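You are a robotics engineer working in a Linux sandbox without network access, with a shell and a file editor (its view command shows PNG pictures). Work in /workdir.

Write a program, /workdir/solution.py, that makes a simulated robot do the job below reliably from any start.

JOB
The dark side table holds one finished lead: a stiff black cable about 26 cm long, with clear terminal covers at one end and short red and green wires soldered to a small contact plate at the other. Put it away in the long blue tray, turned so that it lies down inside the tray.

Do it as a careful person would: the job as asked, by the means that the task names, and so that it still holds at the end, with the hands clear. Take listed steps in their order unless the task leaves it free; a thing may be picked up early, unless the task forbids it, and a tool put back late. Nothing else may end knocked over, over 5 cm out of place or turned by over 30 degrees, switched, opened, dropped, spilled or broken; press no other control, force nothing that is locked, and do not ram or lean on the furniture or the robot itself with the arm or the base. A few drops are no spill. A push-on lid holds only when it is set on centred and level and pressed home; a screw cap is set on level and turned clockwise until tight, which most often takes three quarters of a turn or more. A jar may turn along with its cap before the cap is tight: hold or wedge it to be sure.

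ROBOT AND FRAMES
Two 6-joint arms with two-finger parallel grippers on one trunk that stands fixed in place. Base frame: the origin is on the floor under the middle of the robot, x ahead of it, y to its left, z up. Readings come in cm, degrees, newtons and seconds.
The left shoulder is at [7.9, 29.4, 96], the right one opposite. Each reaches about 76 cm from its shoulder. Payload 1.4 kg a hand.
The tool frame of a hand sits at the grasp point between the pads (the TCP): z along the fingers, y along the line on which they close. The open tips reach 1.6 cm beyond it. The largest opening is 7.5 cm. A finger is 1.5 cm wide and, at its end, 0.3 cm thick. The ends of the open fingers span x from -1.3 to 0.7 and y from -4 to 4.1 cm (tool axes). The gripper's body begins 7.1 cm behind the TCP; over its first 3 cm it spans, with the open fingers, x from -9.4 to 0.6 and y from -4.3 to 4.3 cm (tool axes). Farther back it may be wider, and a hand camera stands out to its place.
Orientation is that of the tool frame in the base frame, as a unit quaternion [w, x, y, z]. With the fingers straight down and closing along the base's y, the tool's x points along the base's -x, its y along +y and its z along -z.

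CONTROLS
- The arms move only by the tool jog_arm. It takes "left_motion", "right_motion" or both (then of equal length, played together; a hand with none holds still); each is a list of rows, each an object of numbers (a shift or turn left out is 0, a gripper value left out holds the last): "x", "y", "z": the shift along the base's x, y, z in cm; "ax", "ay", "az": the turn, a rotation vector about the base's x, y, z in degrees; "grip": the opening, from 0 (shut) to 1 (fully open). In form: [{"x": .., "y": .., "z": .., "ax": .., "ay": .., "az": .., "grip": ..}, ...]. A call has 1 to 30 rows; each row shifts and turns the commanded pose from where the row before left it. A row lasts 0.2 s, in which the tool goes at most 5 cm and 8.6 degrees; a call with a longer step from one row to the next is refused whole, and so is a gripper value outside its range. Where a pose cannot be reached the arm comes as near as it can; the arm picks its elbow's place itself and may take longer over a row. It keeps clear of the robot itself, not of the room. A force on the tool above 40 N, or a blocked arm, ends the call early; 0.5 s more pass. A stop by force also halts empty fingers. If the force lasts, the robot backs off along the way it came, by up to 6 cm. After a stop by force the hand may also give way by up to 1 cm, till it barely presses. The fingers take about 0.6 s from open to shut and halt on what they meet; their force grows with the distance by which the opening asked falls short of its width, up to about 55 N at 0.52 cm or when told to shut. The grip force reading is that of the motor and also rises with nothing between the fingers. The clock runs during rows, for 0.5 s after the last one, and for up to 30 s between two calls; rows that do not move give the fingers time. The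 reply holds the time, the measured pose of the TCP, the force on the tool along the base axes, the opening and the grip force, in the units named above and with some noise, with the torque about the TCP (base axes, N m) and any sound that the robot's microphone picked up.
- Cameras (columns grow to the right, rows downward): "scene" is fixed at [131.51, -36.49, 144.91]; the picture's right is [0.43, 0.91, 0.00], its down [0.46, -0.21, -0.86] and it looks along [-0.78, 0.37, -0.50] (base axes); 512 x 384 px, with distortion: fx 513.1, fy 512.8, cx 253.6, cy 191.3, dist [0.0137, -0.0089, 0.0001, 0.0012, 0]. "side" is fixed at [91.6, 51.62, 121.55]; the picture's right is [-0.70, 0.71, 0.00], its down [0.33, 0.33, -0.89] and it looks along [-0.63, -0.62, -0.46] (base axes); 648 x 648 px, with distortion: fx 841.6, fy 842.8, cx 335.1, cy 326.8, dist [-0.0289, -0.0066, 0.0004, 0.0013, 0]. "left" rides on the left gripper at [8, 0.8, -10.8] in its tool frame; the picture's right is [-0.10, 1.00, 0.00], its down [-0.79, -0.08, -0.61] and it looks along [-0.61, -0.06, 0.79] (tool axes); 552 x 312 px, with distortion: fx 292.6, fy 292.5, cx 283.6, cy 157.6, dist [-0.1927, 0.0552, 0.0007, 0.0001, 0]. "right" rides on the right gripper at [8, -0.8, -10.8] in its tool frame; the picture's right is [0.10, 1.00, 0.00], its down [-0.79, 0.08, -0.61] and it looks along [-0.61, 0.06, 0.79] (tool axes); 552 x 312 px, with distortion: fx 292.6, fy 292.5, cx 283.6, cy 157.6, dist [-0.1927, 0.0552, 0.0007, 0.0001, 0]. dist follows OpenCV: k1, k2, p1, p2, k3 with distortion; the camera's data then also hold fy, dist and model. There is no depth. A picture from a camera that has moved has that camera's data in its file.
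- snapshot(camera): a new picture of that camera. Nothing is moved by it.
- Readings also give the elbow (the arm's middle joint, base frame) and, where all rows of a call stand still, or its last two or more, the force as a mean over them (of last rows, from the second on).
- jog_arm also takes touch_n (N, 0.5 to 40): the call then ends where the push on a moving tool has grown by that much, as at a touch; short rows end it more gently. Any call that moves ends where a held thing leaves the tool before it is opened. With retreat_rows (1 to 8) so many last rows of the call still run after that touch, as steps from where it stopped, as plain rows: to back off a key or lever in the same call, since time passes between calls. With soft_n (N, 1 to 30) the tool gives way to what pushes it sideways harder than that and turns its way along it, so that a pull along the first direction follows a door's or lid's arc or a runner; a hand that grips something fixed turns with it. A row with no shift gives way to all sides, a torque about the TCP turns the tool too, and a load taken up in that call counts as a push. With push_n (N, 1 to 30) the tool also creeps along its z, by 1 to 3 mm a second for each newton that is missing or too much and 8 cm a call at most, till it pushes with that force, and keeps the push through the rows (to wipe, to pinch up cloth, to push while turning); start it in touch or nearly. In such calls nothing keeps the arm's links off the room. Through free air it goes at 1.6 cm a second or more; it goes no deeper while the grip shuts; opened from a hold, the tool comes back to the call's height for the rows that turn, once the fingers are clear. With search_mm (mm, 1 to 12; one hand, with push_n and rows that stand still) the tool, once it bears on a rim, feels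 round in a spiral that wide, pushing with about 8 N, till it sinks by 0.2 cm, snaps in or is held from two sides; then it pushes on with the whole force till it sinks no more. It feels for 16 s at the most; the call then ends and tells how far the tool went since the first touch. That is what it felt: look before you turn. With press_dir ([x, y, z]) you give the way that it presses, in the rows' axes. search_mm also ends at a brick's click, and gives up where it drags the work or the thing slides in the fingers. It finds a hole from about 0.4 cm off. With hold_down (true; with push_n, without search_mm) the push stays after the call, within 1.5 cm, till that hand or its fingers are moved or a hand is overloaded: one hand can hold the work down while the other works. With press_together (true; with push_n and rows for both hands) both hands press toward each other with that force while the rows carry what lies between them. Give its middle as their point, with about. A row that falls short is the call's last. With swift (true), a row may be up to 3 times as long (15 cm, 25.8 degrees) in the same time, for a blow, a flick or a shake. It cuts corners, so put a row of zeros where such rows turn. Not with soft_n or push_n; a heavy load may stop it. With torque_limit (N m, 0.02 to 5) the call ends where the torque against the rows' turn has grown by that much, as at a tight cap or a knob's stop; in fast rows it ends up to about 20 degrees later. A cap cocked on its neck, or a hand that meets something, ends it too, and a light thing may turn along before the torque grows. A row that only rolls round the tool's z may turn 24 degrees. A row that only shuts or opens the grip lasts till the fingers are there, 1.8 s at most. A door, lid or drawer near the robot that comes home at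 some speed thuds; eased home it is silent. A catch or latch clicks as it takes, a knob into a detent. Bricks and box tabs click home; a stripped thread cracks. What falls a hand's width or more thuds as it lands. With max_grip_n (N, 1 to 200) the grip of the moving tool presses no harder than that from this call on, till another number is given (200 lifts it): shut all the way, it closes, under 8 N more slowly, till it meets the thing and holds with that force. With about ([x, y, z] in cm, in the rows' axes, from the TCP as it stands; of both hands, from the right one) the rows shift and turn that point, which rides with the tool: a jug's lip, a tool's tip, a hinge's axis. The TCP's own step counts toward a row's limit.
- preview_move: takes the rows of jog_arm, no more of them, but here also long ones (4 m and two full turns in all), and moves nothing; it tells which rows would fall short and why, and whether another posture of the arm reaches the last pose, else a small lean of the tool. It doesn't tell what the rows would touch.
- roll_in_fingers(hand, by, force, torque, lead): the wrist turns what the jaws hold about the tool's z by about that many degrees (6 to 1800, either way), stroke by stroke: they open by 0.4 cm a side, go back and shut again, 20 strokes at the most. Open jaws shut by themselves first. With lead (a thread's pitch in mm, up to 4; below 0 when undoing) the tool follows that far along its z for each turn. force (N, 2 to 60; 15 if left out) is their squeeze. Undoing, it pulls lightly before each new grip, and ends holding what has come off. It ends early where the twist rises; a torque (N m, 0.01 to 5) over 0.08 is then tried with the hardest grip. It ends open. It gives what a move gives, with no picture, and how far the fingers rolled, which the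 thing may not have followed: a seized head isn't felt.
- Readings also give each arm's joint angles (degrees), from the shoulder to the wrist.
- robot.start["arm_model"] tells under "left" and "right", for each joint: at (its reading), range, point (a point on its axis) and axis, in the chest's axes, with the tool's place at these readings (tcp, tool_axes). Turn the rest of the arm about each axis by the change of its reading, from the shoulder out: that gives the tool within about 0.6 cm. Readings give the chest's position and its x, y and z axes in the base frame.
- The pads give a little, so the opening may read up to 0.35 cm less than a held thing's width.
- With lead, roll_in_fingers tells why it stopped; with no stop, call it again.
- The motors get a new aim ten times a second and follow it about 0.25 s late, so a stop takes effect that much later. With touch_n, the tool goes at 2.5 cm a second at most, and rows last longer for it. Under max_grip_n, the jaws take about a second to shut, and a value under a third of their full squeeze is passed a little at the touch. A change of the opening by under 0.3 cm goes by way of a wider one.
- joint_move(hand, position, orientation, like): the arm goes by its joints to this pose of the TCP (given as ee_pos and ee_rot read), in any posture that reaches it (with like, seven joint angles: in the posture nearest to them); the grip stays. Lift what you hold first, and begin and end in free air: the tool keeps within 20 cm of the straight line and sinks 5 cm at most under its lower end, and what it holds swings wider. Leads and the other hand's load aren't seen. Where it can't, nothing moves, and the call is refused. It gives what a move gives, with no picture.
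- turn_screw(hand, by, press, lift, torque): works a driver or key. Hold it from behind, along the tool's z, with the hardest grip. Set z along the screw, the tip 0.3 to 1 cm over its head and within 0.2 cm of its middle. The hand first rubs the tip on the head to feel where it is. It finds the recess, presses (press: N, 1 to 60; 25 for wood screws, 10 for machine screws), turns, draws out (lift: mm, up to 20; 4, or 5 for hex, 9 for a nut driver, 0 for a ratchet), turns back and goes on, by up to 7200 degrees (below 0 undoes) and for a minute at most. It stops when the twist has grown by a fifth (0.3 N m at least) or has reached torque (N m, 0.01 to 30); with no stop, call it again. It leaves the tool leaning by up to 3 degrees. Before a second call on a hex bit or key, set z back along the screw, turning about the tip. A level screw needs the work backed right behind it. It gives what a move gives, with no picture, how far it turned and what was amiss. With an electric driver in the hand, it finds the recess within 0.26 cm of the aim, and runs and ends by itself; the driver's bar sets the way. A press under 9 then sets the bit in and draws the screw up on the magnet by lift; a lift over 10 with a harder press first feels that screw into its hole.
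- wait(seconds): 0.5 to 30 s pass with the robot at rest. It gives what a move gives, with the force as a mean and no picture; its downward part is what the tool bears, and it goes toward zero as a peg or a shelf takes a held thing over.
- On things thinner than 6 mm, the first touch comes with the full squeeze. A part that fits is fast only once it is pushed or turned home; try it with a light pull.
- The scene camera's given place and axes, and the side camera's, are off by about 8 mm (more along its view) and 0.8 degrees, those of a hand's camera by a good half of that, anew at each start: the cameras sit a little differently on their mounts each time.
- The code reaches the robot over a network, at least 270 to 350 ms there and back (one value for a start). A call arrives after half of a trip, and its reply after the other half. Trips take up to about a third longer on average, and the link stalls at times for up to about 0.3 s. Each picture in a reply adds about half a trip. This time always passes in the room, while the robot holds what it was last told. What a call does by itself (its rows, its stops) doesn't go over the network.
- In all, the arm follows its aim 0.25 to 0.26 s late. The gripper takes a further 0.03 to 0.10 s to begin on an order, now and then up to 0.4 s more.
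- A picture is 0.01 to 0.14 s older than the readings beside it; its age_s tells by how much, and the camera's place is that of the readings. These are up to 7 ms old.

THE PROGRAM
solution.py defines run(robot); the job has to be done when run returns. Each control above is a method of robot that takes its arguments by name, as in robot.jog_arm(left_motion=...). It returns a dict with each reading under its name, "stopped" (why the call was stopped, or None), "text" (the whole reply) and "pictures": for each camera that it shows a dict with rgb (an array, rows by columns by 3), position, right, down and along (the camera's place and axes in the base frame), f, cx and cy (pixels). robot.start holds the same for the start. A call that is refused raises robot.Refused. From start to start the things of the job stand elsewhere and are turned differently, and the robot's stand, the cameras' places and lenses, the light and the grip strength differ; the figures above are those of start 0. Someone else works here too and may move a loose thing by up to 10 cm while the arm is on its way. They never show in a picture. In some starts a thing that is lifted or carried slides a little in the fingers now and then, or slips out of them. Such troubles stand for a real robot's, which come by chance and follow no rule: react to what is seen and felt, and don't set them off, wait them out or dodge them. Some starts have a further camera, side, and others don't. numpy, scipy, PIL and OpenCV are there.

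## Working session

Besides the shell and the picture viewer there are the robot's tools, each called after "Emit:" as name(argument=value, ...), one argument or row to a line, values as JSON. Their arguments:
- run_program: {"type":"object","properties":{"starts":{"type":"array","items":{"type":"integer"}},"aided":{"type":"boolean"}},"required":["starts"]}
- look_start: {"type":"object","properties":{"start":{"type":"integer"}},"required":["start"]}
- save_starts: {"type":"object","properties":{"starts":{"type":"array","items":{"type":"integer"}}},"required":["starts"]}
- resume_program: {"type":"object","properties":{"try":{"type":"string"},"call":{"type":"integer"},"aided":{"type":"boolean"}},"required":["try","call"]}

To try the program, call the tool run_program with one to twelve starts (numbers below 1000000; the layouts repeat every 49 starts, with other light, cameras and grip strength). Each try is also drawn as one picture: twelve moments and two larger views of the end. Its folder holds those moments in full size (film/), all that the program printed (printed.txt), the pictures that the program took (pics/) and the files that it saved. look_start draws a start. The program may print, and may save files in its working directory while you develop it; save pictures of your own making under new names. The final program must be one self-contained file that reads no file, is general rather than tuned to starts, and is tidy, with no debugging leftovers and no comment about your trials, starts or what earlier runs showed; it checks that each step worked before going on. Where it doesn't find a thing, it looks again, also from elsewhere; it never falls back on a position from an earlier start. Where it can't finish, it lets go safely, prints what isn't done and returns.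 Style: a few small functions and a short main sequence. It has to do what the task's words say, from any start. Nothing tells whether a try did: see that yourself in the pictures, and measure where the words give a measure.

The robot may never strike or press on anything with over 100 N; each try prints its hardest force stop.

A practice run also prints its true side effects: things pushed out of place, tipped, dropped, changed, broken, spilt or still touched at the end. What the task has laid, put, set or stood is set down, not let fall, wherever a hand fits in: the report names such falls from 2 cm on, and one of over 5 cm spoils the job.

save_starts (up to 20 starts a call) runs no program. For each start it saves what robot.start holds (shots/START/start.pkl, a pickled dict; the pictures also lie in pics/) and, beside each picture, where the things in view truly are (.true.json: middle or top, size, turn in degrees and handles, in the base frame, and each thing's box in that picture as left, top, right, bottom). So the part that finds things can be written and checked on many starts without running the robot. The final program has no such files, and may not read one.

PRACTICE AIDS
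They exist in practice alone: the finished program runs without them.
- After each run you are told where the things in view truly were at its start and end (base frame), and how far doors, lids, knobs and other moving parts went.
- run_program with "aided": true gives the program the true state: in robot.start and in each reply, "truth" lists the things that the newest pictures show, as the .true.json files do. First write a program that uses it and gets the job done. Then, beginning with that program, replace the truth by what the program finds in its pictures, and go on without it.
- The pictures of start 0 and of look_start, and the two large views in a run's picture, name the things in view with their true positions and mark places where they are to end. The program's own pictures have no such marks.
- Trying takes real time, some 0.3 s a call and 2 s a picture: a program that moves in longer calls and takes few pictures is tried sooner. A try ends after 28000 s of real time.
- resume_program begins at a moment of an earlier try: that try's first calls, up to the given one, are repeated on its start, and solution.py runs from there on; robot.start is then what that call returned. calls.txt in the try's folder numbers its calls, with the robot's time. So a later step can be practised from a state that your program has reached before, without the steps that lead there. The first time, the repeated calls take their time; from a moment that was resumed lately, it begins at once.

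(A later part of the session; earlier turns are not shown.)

```bash
cd /workdir && cat src/b_plan.py && cat src/c_act.py && cat src/z_dev.py && cat build.py
```

```text
# ------------------------------------------------------------------ planning

# A grip is (place along the lead, which of its ends the hand faces, lean toward that end).
GRIPS = np.array(list(product(np.arange(-6, 6.0), (1, -1), (-10, -5, 0, 5, 10, 15, 20, 24, 28, 32))))
GRIP_COST = ((GRIPS[:, 0] / 3) ** 2 + (GRIPS[:, 2] / 15) ** 2 + (np.abs(GRIPS[:, 2] - 10).clip(14) - 14) ** 2 / 16)
SIDES = np.array([0, -5, 5, -10, 10, -15, 15, -20, 20])
STOPOVER_COST = 6.0


def unwound(hand, heading):
    """The heading as the wrist reaches it without passing its stop."""
    ahead = -ARM_BASE[hand][1]
    return ahead + wrap(heading - ahead)


def reach_left(hand, poses):
    """How many cm of stretch the arm has to spare at these poses; below 0 also near a wrist joint's stop."""
    axes = tool_axes(poses)
    x, y, z = np.moveaxis(poses[..., :3] - ARM_BASE[hand] + axes @ (WRIST - PINCH), -1, 0)
    swing = np.arctan2(y, x)[..., None]
    outward = np.cos(swing) * axes[..., 0, :] + np.sin(swing) * axes[..., 1, :]
    sideways = np.cos(swing) * axes[..., 1, :] - np.sin(swing) * axes[..., 0, :]
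    pitch = np.arctan2(outward[..., 2], -axes[..., 2, 2])
    out, up = np.hypot(x, y) - 2 - WRIST_LINK * np.sin(pitch), z + WRIST_LINK * np.cos(pitch)
    span = np.hypot(out, up)
    fold = np.arccos(((span ** 2 + FOREARM ** 2 - UPPER_ARM ** 2) / (2 * span * FOREARM)).clip(-1, 1))
    bend = 76.2 + np.degrees(np.arctan2(up, out) - fold - pitch)
    roll = np.degrees(np.arctan2(sideways[..., 0], sideways[..., 1]))
    return np.min([UPPER_ARM + FOREARM - span, (88 - np.abs(bend)) / 4, (118 - np.abs(roll)) / 8], 0)


def holds(hand, leads, tray, side_scale):
    """The hand's pose and its cost for each of these lead poses and each grip."""
    x, facing, lean = GRIPS.T
    points = placed(lead_points(x), leads)
    way = placed(lead_points(x + facing), leads) - placed(lead_points(x - facing), leads)
    heading = unwound(hand, np.degrees(np.arctan2(way[..., 1], way[..., 0])))
    poses = np.concatenate([points, np.stack([heading, lean - facing * leads[:, 4:5], 0 * heading], -1)], -1)
    poses = poses[..., None, :] + np.outer(SIDES, [0, 0, 0, 0, 0, 1])
    spare = np.minimum(reach_left(hand, poses), reach_left(hand, poses + CARRY_HEIGHT * UP))
    cost = (SIDES / side_scale) ** 2 + (2 - spare).clip(0) ** 2 + np.where(spare < 0.4, np.inf, 0)
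    cramped = (5 - np.abs(beyond_rim(tray, points) + 0.3)).clip(0) ** 2
    best = cost.argmin(-1)[..., None, None]
    return np.take_along_axis(poses, best, -2)[..., 0, :], cost.min(-1) + cramped


def tray_goals(lead, tray):
    """Poses of the lead on the tray's floor, and their costs."""
    bow = placed(lead_points([-12.0, 12.0]), lead * [0, 0, 0, 0, 0, 1])[:, 1].mean() / 2
    options = np.array(list(product((0, 180), np.arange(-2, 2.1, 0.5))))
    points = [(shift, bow if flip else -bow, TRAY_FLOOR + CABLE_RADIUS) for flip, shift in options]
    turns = [(tray[3] + flip, 0, lead[5]) for flip, _ in options]
    return np.c_[placed(np.array(points), tray), turns], 1.5 * options[:, 1] ** 2


def stopovers(lead, tray):
    """Poses of the lead on the table between where it lies and where the tray stands, clear of the tray."""
    spots = [a + share * (b - a) for a in placed(lead_points([-5.0, 0, 5]), lead)[:, :2]
             for b in placed(np.array([[-7.0, 0, 0], [0, 0, 0]]), tray)[:, :2] for share in (0.15, 0.3, 0.45)]
    poses = np.array([[*spot, tray[2] + CABLE_RADIUS, tray[3] + turn, 0, lead[5]]
                      for spot in spots for turn in range(0, 360, 20)])
    return poses[beyond_rim(tray, placed(LEAD_LINE, poses)).min(1) > 3]


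def best_put(hand, lead, tray, goals, goal_cost):
    """For each grip, the hand's pose at the best of these goals, and its cost."""
    poses, cost = holds(hand, goals, tray, 12)
    cost += goal_cost[:, None]
    return poses[cost.argmin(0), np.arange(len(GRIPS))], cost.min(0)


def plan(lead, tray, in_use=None):
    """The cheapest way to bring the lead to the tray, if need be by way of a stopover on the table.

    Gives (hand, grip, pose to pick at, pose at the stopover or None), or None if it is out of reach.
    """
    to_tray = {hand: best_put(hand, lead, tray, *tray_goals(lead, tray)) for hand in HANDS}
    picks = {hand: [part[0] for part in holds(hand, lead[None], tray, 7)] for hand in HANDS}

    def cheapest(puts):
        totals = {hand: GRIP_COST + picks[hand][1] + puts[hand][1] + 1.5 * (hand != in_use)
                  + ((puts[hand][0] - picks[hand][0])[:, 3] / 90) ** 2 for hand in HANDS}
        hand = min(HANDS, key=lambda h: totals[h].min())
        grip = totals[hand].argmin()
        return totals[hand][grip], hand, grip, picks[hand][0][grip], puts[hand][0][grip]

    cost, hand, grip, pick, _ = cheapest(to_tray)
    note("plan direct", cost, hand, GRIPS[grip], pick, _)  # DEV
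    stops = stopovers(lead, tray)
    if cost > 2 * STOPOVER_COST and len(stops):
        onward = np.min([GRIP_COST + holds(h, stops, tray, 7)[1] + to_tray[h][1] for h in HANDS], (0, 2))
        detour, *steps = cheapest({h: best_put(h, lead, tray, stops, onward + STOPOVER_COST) for h in HANDS})
        note("plan detour", detour, steps[0], GRIPS[steps[1]], *steps[2:])  # DEV
        if detour < cost:
            return steps
    return (hand, grip, pick, None) if np.isfinite(cost) else None


# ------------------------------------------------------------------ moving and looking

class Rig:
    """The robot, its latest readings, and what the pictures have told so far."""

    def __init__(self, robot):
        self.robot, self.reading = robot, robot.start
        self.fixed_cameras = [name for name in ("scene", "side") if name in robot.start["pictures"]]
        self.aim = {hand: self.pose(hand) for hand in HANDS}
        self.tilt = dict.fromkeys(HANDS, Rotation.identity())
        self.offset = {}
        self.scene_tray = self.tray = None

    def pose(self, hand):
        w, x, y, z = self.reading[hand + "_ee_rot"]
        turn = Rotation.from_quat([x, y, z, w])
        heading, side, tip = (turn * Rotation.from_euler("y", np.pi)).as_euler("ZXY", degrees=True)
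        return np.r_[self.reading[hand + "_ee_pos"] + turn.apply(PINCH), unwound(hand, heading), -tip, side]

    def opening(self, hand):
        return self.reading[hand + "_opening"]

    def holding(self, hand):
        return 0.2 < self.opening(hand) < 1.6

    def jog(self, hand, rows):
        """Play the rows; False if they were cut short."""
        for first in range(0, len(rows), 30):
            self.reading = self.robot.jog_arm(**{hand + "_motion": rows[first:first + 30]})
            if self.reading["stopped"]:
                return False
        return True

    def picture(self, camera):
        return self.robot.snapshot(camera=camera)["pictures"][camera]


def move(rig, hand, goal, speed=3.0, opening=None):
    """Take the hand's aim to a pose in a straight line, at so many cm a row. False if it is held up."""
    way = goal - rig.aim[hand]
    count = 1 + int(1.6 * max(np.linalg.norm(way[:3]) / speed, np.linalg.norm(way[3:]) / 7))
    path = rig.aim[hand] + np.outer(1 - np.cos(np.linspace(0, np.pi, count + 1)), way) / 2
    axes = tool_axes(path)
    turns = Rotation.from_matrix(axes[1:] @ axes[:-1].swapaxes(1, 2)).as_rotvec(degrees=True)
    steps = np.c_[np.diff(path[:, :3] - axes @ PINCH, axis=0), turns]
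    rows = [dict(zip(("x", "y", "z", "ax", "ay", "az"), step.tolist())) for step in steps]
    if opening is not None:
        rows[0]["grip"] = opening / FULL_OPENING
    done = rig.jog(hand, rows) and np.linalg.norm((rig.pose(hand) - goal)[:3]) < 4
    rig.aim[hand] = goal if done else rig.pose(hand)
    note("move", hand, goal, "err", rig.pose(hand) - goal, rig.reading["stopped"], rig.opening(hand))  # DEV
    return done


def settle(rig, hand, goal, speed, axes=(1, 1, 1, 0, 0, 0)):
    """Move to a pose, and make up for it if the soft joints leave the hand short of it."""
    done = move(rig, hand, goal, speed)
    miss = (goal - rig.pose(hand)) * axes
    return done and (np.linalg.norm(miss) < 0.5 or move(rig, hand, goal + miss, speed))


def set_opening(rig, hand, opening):
    rig.jog(hand, [{"grip": opening / FULL_OPENING}])


def touch_down(rig, hand, lowest):
    """Sink in small steps till the hand no longer follows. False if it gets to the lowest height instead."""
    while rig.pose(hand)[2] > lowest:
        before = rig.pose(hand)[2]
        done = move(rig, hand, rig.aim[hand] - 0.6 * UP)
        now = rig.pose(hand)[2]
        if not done or now - rig.aim[hand][2] > 1.2 + 4 * max(before - now - 0.2, 0):
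            return True
    return False


def track_tray(rig):
    """Find the tray in the scene camera's picture; False if too little of it shows. Also gives the picture."""
    pic = rig.picture("scene")
    if rig.scene_tray is None:
        tray, share = fit_tray(pic, WORK_AREA, [14, 14, 1.2, 60, 0.8, 0.8])
    else:
        tray, share = fit_tray(pic, rig.scene_tray, [6, 6, 0.05, 12, 0.05, 0.05])
    note("scene tray", tray, share)  # DEV
    if share > 0.35:
        rig.scene_tray = tray
    return pic


def look(rig, hand):
    """A picture from a hand, levelled by the tray's rim. Brings rig.tray up to date, as this hand meets it."""
    track_tray(rig)
    pose, pic = rig.pose(hand), rig.picture(hand)
    pic = turned({**pic, "fingers": finger_mask(pic, pose, rig.opening(hand))}, rig.tilt[hand], pose[:3])
    scene = rig.scene_tray * [1, 1, 0, 1, 0, 0] + WORK_AREA * UP
    doubt = np.array([1, 1, 0.7, 1.5, 1.5, 1.5]) * (1 if hand in rig.offset else 2)
    rig.tray = scene + rig.offset.get(hand, 0)
    tray, share = fit_tray(pic, rig.tray, doubt)
    note("hand tray", tray, share)  # DEV
    if share > 0.25:
        level = Rotation.align_vectors([[0, 0, 1]], [rotations("ZYX", tray[3:])[:, 2]])[0]
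        pic, rig.tilt[hand] = turned(pic, level, pose[:3]), level * rig.tilt[hand]
        rig.tray = np.r_[pose[:3] + level.apply(tray[:3] - pose[:3]), tray[3], 0, 0]
        rig.offset[hand] = rig.tray - scene
    note("look", hand, rig.tray, rig.tilt[hand].as_rotvec(degrees=True))  # DEV
    return pic


def viewpoint(hand, target, heading, back):
    """A pose from which the hand's camera overlooks the target, facing as near that heading as it can."""
    turn, lean, side, extra = np.array(list(product(range(-90, 91, 15), range(0, 51, 5), SIDES[:5], (0, 4, 8)))).T
    heading = unwound(hand, heading + turn)
    back = back + 0.25 * lean + extra
    poses = np.c_[target[0] - back * np.cos(np.radians(heading)), target[1] - back * np.sin(np.radians(heading)),
                  np.full(len(back), target[2] + LOOK_HEIGHT), heading, lean, side]
    cost = (turn / 20) ** 2 + (lean / 15) ** 2 + (side / 7) ** 2 + (extra / 4) ** 2
    cost += 100 * (1 - reach_left(hand, poses)).clip(0) + 10 * (22 - poses[:, 0]).clip(0)
    return poses[cost.argmin()]


def rise(rig, hand):
    """Take a low hand up, clear of the tray and the lead."""
    pose = rig.aim[hand]
    height = WORK_AREA[2] + 12 - pose[2]
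    if height > 1:
        home = ARM_BASE[hand][:2] - pose[:2]
        move(rig, hand, pose + height * np.r_[0.15 * home / np.linalg.norm(home), 1, 0, 0, 0], speed=2)


def park(rig, hand):
    if np.linalg.norm((rig.pose(hand) - PARKED[hand])[:3]) > 3:
        rise(rig, hand)
        move(rig, hand, PARKED[hand])


def overlook(rig, hand, target, heading, back=12):
    """Bring this hand over the target, with the other one out of its way, and look."""
    park(rig, HANDS[hand == HANDS[0]])
    rise(rig, hand)
    move(rig, hand, viewpoint(hand, target, heading, back), opening=FULL_OPENING)
    return look(rig, hand)


# ------------------------------------------------------------------ the job

def survey(rig):
    """Roughly where the lead is, by the fixed cameras."""
    pics = [track_tray(rig)] + [rig.picture(name) for name in rig.fixed_cameras[1:]]
    if rig.tray is None:
        rig.tray = rig.scene_tray * [1, 1, 0, 1, 0, 0] + WORK_AREA * UP
    for pic in pics:
        lead = fit_lead(pic, rig.tray)
        if lead is not None:
            return lead
    return None


def lies_in_tray(lead, tray):
    return beyond_rim(tray, placed(LEAD_LINE, lead)).max() < -0.3


def pick_up(rig, hand, lead, grip, pose):
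    """Pinch the cable and lift it. Gives the lead's pose and the pinch's height on the table, or None."""
    room = abs(beyond_rim(rig.tray, pose[:3]) + 0.3)
    move(rig, hand, pose + HOVER_HEIGHT * UP, opening=np.clip(2 * room - 5, 2.6, 4.5))
    lead = fit_lead(look(rig, hand), rig.tray, lead)
    if lead is None:
        return None
    poses, cost = holds(hand, lead[None], rig.tray, 7)
    shift = poses[0, grip] - pose
    note("hover shift", shift)  # DEV
    if np.linalg.norm(shift[:2]) > 3:
        return None
    pose = pose + shift * [1, 1, 0, 1, 0, 0]
    pose[2] = rig.tray[2] + CABLE_RADIUS
    settle(rig, hand, pose + 1.5 * UP, 1.2, axes=(1, 1, 0, 0, 0, 0))
    if not touch_down(rig, hand, pose[2] - 2.5):
        return None
    floor = rig.pose(hand)[2]
    note("touch", floor - pose[2], rig.pose(hand))  # DEV
    rig.picture(hand)  # DEV
    set_opening(rig, hand, 0)
    note("shut", rig.opening(hand), rig.pose(hand))  # DEV
    if rig.holding(hand):
        move(rig, hand, np.r_[pose[:2], floor + CARRY_HEIGHT + 0.8, pose[3:]], speed=1.2)
        check(rig, hand)  # DEV
    return (lead, floor - rig.tray[2]) if rig.holding(hand) else None


def set_down(rig, hand, pose):
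    move(rig, hand, pose + 0.6 * UP, speed=1.0)
    touch_down(rig, hand, pose[2] - 1.2)
    note("touch", rig.pose(hand) - pose, rig.opening(hand))  # DEV
    move(rig, hand, rig.aim[hand] + (rig.pose(hand) - rig.aim[hand] + 0.9) * UP)
    check(rig, hand)  # DEV
    set_opening(rig, hand, 2.2)


def carry_to_tray(rig, hand, lead, grip, floor):
    def target():
        pose = best_put(hand, lead * [1, 1, 1, 1, 0, 1], rig.tray, *tray_goals(lead, rig.tray))[0][grip]
        pose[2] = rig.tray[2] + floor + TRAY_FLOOR
        return pose

    above = (CARRY_HEIGHT - TRAY_FLOOR) * UP
    for _ in range(4):
        move(rig, hand, target() + above, speed=2)
        if not rig.holding(hand):
            return None
        look(rig, hand)
        rig.picture("side") if "side" in rig.fixed_cameras else 0  # DEV
        if np.linalg.norm((target() - rig.pose(hand))[:2]) < 1.5:
            break
    return target()


def put_away(rig):
    hand = None
    lead = survey(rig)
    for _ in range(8):
        if lead is None:
            lead = survey(rig)
            if lead is None:
                return "the lead was not found"
        steps = plan(lead, rig.tray, hand)
        if steps is None:
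            return "the lead or the tray is out of reach"
        hand, grip, pose, stopover = steps
        lead = fit_lead(overlook(rig, hand, lead, pose[3]), rig.tray)
        if lead is None:
            continue
        if lies_in_tray(lead, rig.tray):
            return None
        steps = plan(lead, rig.tray, hand)
        if steps is None or steps[0] != hand or abs(steps[2][3] - pose[3]) > 90:
            continue
        hand, grip, pose, stopover = steps
        held = pick_up(rig, hand, lead, grip, pose)
        lead = None
        if held is None:
            set_opening(rig, hand, 2.6)
            rise(rig, hand)
            continue
        if stopover is not None:
            stopover[2] = rig.tray[2] + held[1]
            move(rig, hand, stopover + CARRY_HEIGHT * UP, speed=2)
            set_down(rig, hand, stopover)
            park(rig, hand)
            continue
        pose = carry_to_tray(rig, hand, held[0], grip, held[1])
        if pose is not None:
            set_down(rig, hand, pose)
        heading = unwound(hand, rig.tray[3] + 180 * (abs(wrap(rig.tray[3] + ARM_BASE[hand][1])) > 90))
        lead = fit_lead(overlook(rig, hand, rig.tray, heading, back=14), rig.tray)
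        if lead is not None and lies_in_tray(lead, rig.tray):
            return None
    return "the lead does not lie in the tray"


def run(robot):
    rig = Rig(robot)
    trouble = put_away(rig)
    for hand in HANDS:
        park(rig, hand)
    print(f"Not done: {trouble}." if trouble else "The lead lies in the tray.")


import pickle as _pk, time as _tm
np.set_printoptions(precision=1, suppress=True, linewidth=200)
_LOG = []; _OUT = []
def note(*a):
    _OUT.append(" ".join(f"{x:.2f}" if isinstance(x, (float, np.floating)) else (np.array2string(x, precision=2) if isinstance(x, np.ndarray) and x.size == 1 else str(x)) for x in a))
    _LOG.append(("note", a))
def check(rig, hand):
    if "truth" in rig.robot.start: rig.picture("scene")
class _Rec:
    def __init__(s, r):
        s.r = r; s.Refused = r.Refused; s.start = dict(r.start); s.prev = None; s.n = 0
        if globals().get("_NOSIDE"): s.start["pictures"] = {k: v for k, v in r.start["pictures"].items() if k != "side"}
    def __getattr__(s, name):
        def f(**k):
            r = getattr(s.r, name)(**k); s.n += 1
            _LOG.append((name, k, r))
            if r.get("stopped"): note("STOPPED", s.n, r["stopped"])
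            for line in r["text"].splitlines():
                if "sound" in line or "heard" in line: note("SOUND", s.n, line)
            if name == "snapshot" and "truth" in r:
                th = {t["name"]: t for t in r["truth"]}
                now = [(t["centre"], t["yaw"], t["tilt"]) if t else None for t in (th.get("soldered lead"), th.get("blue finished-work tray"))]
                if now != s.prev and (now[0] or now[1]): note("   TRUTH", s.n, *now); s.prev = now
            return r
        return f
_run = run
def run(robot):
    try:
        _run(_Rec(robot))
    finally:
        open("notes.txt", "w").write("\n".join(_OUT) + "\n")
        _pk.dump(_LOG, open("log.pkl", "wb"))
import sys
s=''.join(open('src/'+f).read() for f in('a_vision.py','b_plan.py','c_act.py'))
if sys.argv[1]=='final':
    s=''.join(l for l in s.splitlines(True) if '# DEV' not in l)
else:
    s+=open('src/z_dev.py').read()
    for extra in sys.argv[2:]: s+='\n'+(open(extra).read() if extra.endswith('.py') else extra)+'\n'
open('solution.py','w').write(s);compile(s,'solution.py','exec');print(len(s.splitlines()),'lines')
```

```bash
cd /workdir && cat vis.py logs.py data.py && cat t5.py && cat t7.py && cat t4.py && ls
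```

```text
import numpy as np
np.set_printoptions(precision=1,suppress=True,linewidth=200)
NOTES=[]
def note(*a): NOTES.append(a)
exec(open('/workdir/src/a_vision.py').read())
def true_tray(t): return np.array([*t['centre'][:2],76,t['yaw'],0,0.])
def true_lead(l):
    y=np.radians(l['yaw']+5)
    return np.array([l['centre'][0]-1.2*np.sin(y),l['centre'][1]+1.2*np.cos(y),l['centre'][2]-0.9,l['yaw']+5,0,0.])
WIDE=[14,14,1.2,60,.8,.8]
import pickle,glob,numpy as np
from scipy.spatial.transform import Rotation as R
np.set_printoptions(precision=1,suppress=True,linewidth=200)
q=lambda w:R.from_quat([w[1],w[2],w[3],w[0]])
def events(run):
    """(index, camera, pic, last reading, lead truth, tray truth) for each snapshot"""
    L=pickle.load(open(f'/workdir/runs/{run}/log.pkl','rb'))
    rd=None;lead=tray=None;out=[];n=0;last=None
    for e in L:
        if e[0]=='note':
            last=e[1];continue
        n+=1
        if e[0]=='start': rd=e[2];n-=1;continue
        if e[0]!='snapshot': rd=e[2];continue
        th={t['name']:t for t in e[2].get('truth',[])}
        lead=th.get('soldered lead',lead);tray=th.get('blue finished-work tray',tray)
        cam=e[1]['camera'];out.append((n,cam,e[2]['pictures'][cam],rd,lead,tray))
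    return out
def allruns(pat='00[567]'):
    return sorted((p.split('/')[-2] for p in glob.glob(f'/workdir/runs/{pat}_start*/log.pkl')),key=lambda r:(r[:3],int(r.split('start')[1])))
import pickle,json,glob,os,numpy as np
def load(n):
    s=pickle.load(open(f'/workdir/shots/{n}/start.pkl','rb'))
    th={}
    for f in glob.glob(f'/workdir/shots/{n}/pics/*.true.json'):
        for t in json.load(open(f))['things']: th[t['name']]=t
    l=th.get('soldered lead');t=th.get('blue finished-work tray')
    if t is None and 'done tray' in th:
        d=th['done tray'];t=dict(centre=[d['top'][0],d['top'][1],78.0],yaw=d['yaw'])
    return s,l,t,th
from vis import *
from data import load
import sys,time,pickle
out={}
for n in range(int(sys.argv[1]),60,2):
    s,l,t,_=load(n);T=true_tray(t);L=true_lead(l)
    P=s['pictures'];t0=time.time()
    a=fit_tray([P['scene']],TABLE,WIDE);tray=a*FLAT+76*UP
    b=fit_tray([P['side']],tray,[2,2,1.5,1.5,1,1]);sh=NOTES[-1][3]
    pics=[{**P['scene'],**anchored(P['scene'],a,tray)}]
    l1=find_lead(pics,tray);e1=NOTES[-1][2];t1=time.time()
    if b is not None: pics.append({**P['side'],**anchored(P['side'],b,tray)})
    l2=find_lead(pics,tray);e2=NOTES[-1][2]
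    rel=lambda x:None if x is None else np.r_[(x-L)[:3]-(tray-T)[:3],wrap(x[3]-L[3]),x[4:]]
    out[n]=(a,b,l1,l2,T,L)
    print(n,'scene',(a-T)[:3],'side',None if b is None else (b-T)[:3],round(sh,2),'L1',rel(l1),'L2',rel(l2),e2,f'{t1-t0:.0f} {time.time()-t1:.0f}',flush=True)
pickle.dump(out,open(f't5_{sys.argv[1]}.pkl','wb'))
from vis import *
from logs import *
from data import load
import sys
exec(open('t6.py').read().split('for run in')[0].split('import sys')[1])
for run in allruns()[int(sys.argv[1])::2]:
    n=int(run.split('start')[1]);s,l,t,_=load(n);T=true_tray(t);P=s['pictures']
    a=fit_tray([P['scene']],TABLE,WIDE);tray=a*FLAT+76*UP
    bias=(tray-T)*[1,1,0,0,0,0];out=f'{n} bias {bias[:2]}'
    ev=events(run);held=None
    for k,(i,cam,pic,rd,lt,tt) in enumerate(ev):
        if cam in HANDS and rd[cam+'_opening']<1: held=1
        if cam in HANDS and held and rd[cam+'_opening']>7:
            p=pose_of(rd,cam);pic={**pic,'fingers':finger_mask(pic,p,7.5)}
            Tn=true_tray(tt);Tn[3]+=180*(abs(wrap(Tn[3]-tray[3]))>90);g=Tn+bias
            for rep in range(2):
                f=fit_tray([pic],g,[2.5,2.5,1.5,3,3,3]);sh=NOTES[-1][3]
                shift=p[:3]-placed(seen_from(f,p[:3])[None],g)[0]
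                out+=f' | {cam[0]} tray in hand frame - truth {g[:3]+shift-Tn[:3]} rot {(f-g)[3:]} sh {sh:.2f}'
            break
    print(out,flush=True)
import time
log=[]
def note(*a): log.append(a)
exec(open('src/a_vision.py').read()+open('src/b_plan.py').read())
from data import *
np.set_printoptions(precision=1,suppress=True,linewidth=170)
rng=np.random.default_rng(1);bad=0;tot=0;det=0
for n in range(49):
    s,l,t,th=load(n)
    L=np.array([*l['centre'][:2],76.3,l['yaw']+5,0,0]);T=np.array([*t['centre'][:2],76,t['yaw'],0,0.])
    L[:3]+=placed(np.array([[0,1.2,0]]),L*[0,0,0,1,1,1])[0]
    log.clear();t0=time.time();p=plan(L,T)
    e=log[-1] if p and p[3] is not None else log[0]
    if log[0][1]>7:print(n,e[0],round(log[0][1],1),round(e[1],1),*e[2:],round(time.time()-t0,1), p is None)
    for k in range(4):
        a=rng.uniform(0,6.3);d=np.r_[rng.uniform(5,10)*np.array([np.cos(a),np.sin(a)]),0,0,0,0]
        L2,T2=(L+d,T) if k<3 else (L,T+d)
        if beyond_rim(T2,placed(LEAD_LINE,L2)).min()<1:continue
        p=plan(L2,T2);tot+=1;det+=bool(p and p[3] is not None)
        if p is None:print('   none',n,k,L2[:4],T2[:4]);bad+=1
print(bad,det,tot)
a1.py
a2.py
build.py
cmd.py
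data.py
draw.py
kin.py
logs.py
m.png
m1.png
m2.png
m3.png
mont.py
o0.pkl
o30.pkl
pics
reach.py
runs
shots
showlog.py
solution.py
src
src_v1
src_v2
start0
t1.py
t1s.py
t2.py
t3.py
t4.py
t5.py
t5_0.pkl
t5_0.txt
t5_1.pkl
t5_1.txt
t6.py
t6_0.txt
t6_1.txt
t7.py
tab.py
vis.py
vis0.py
z.py
```

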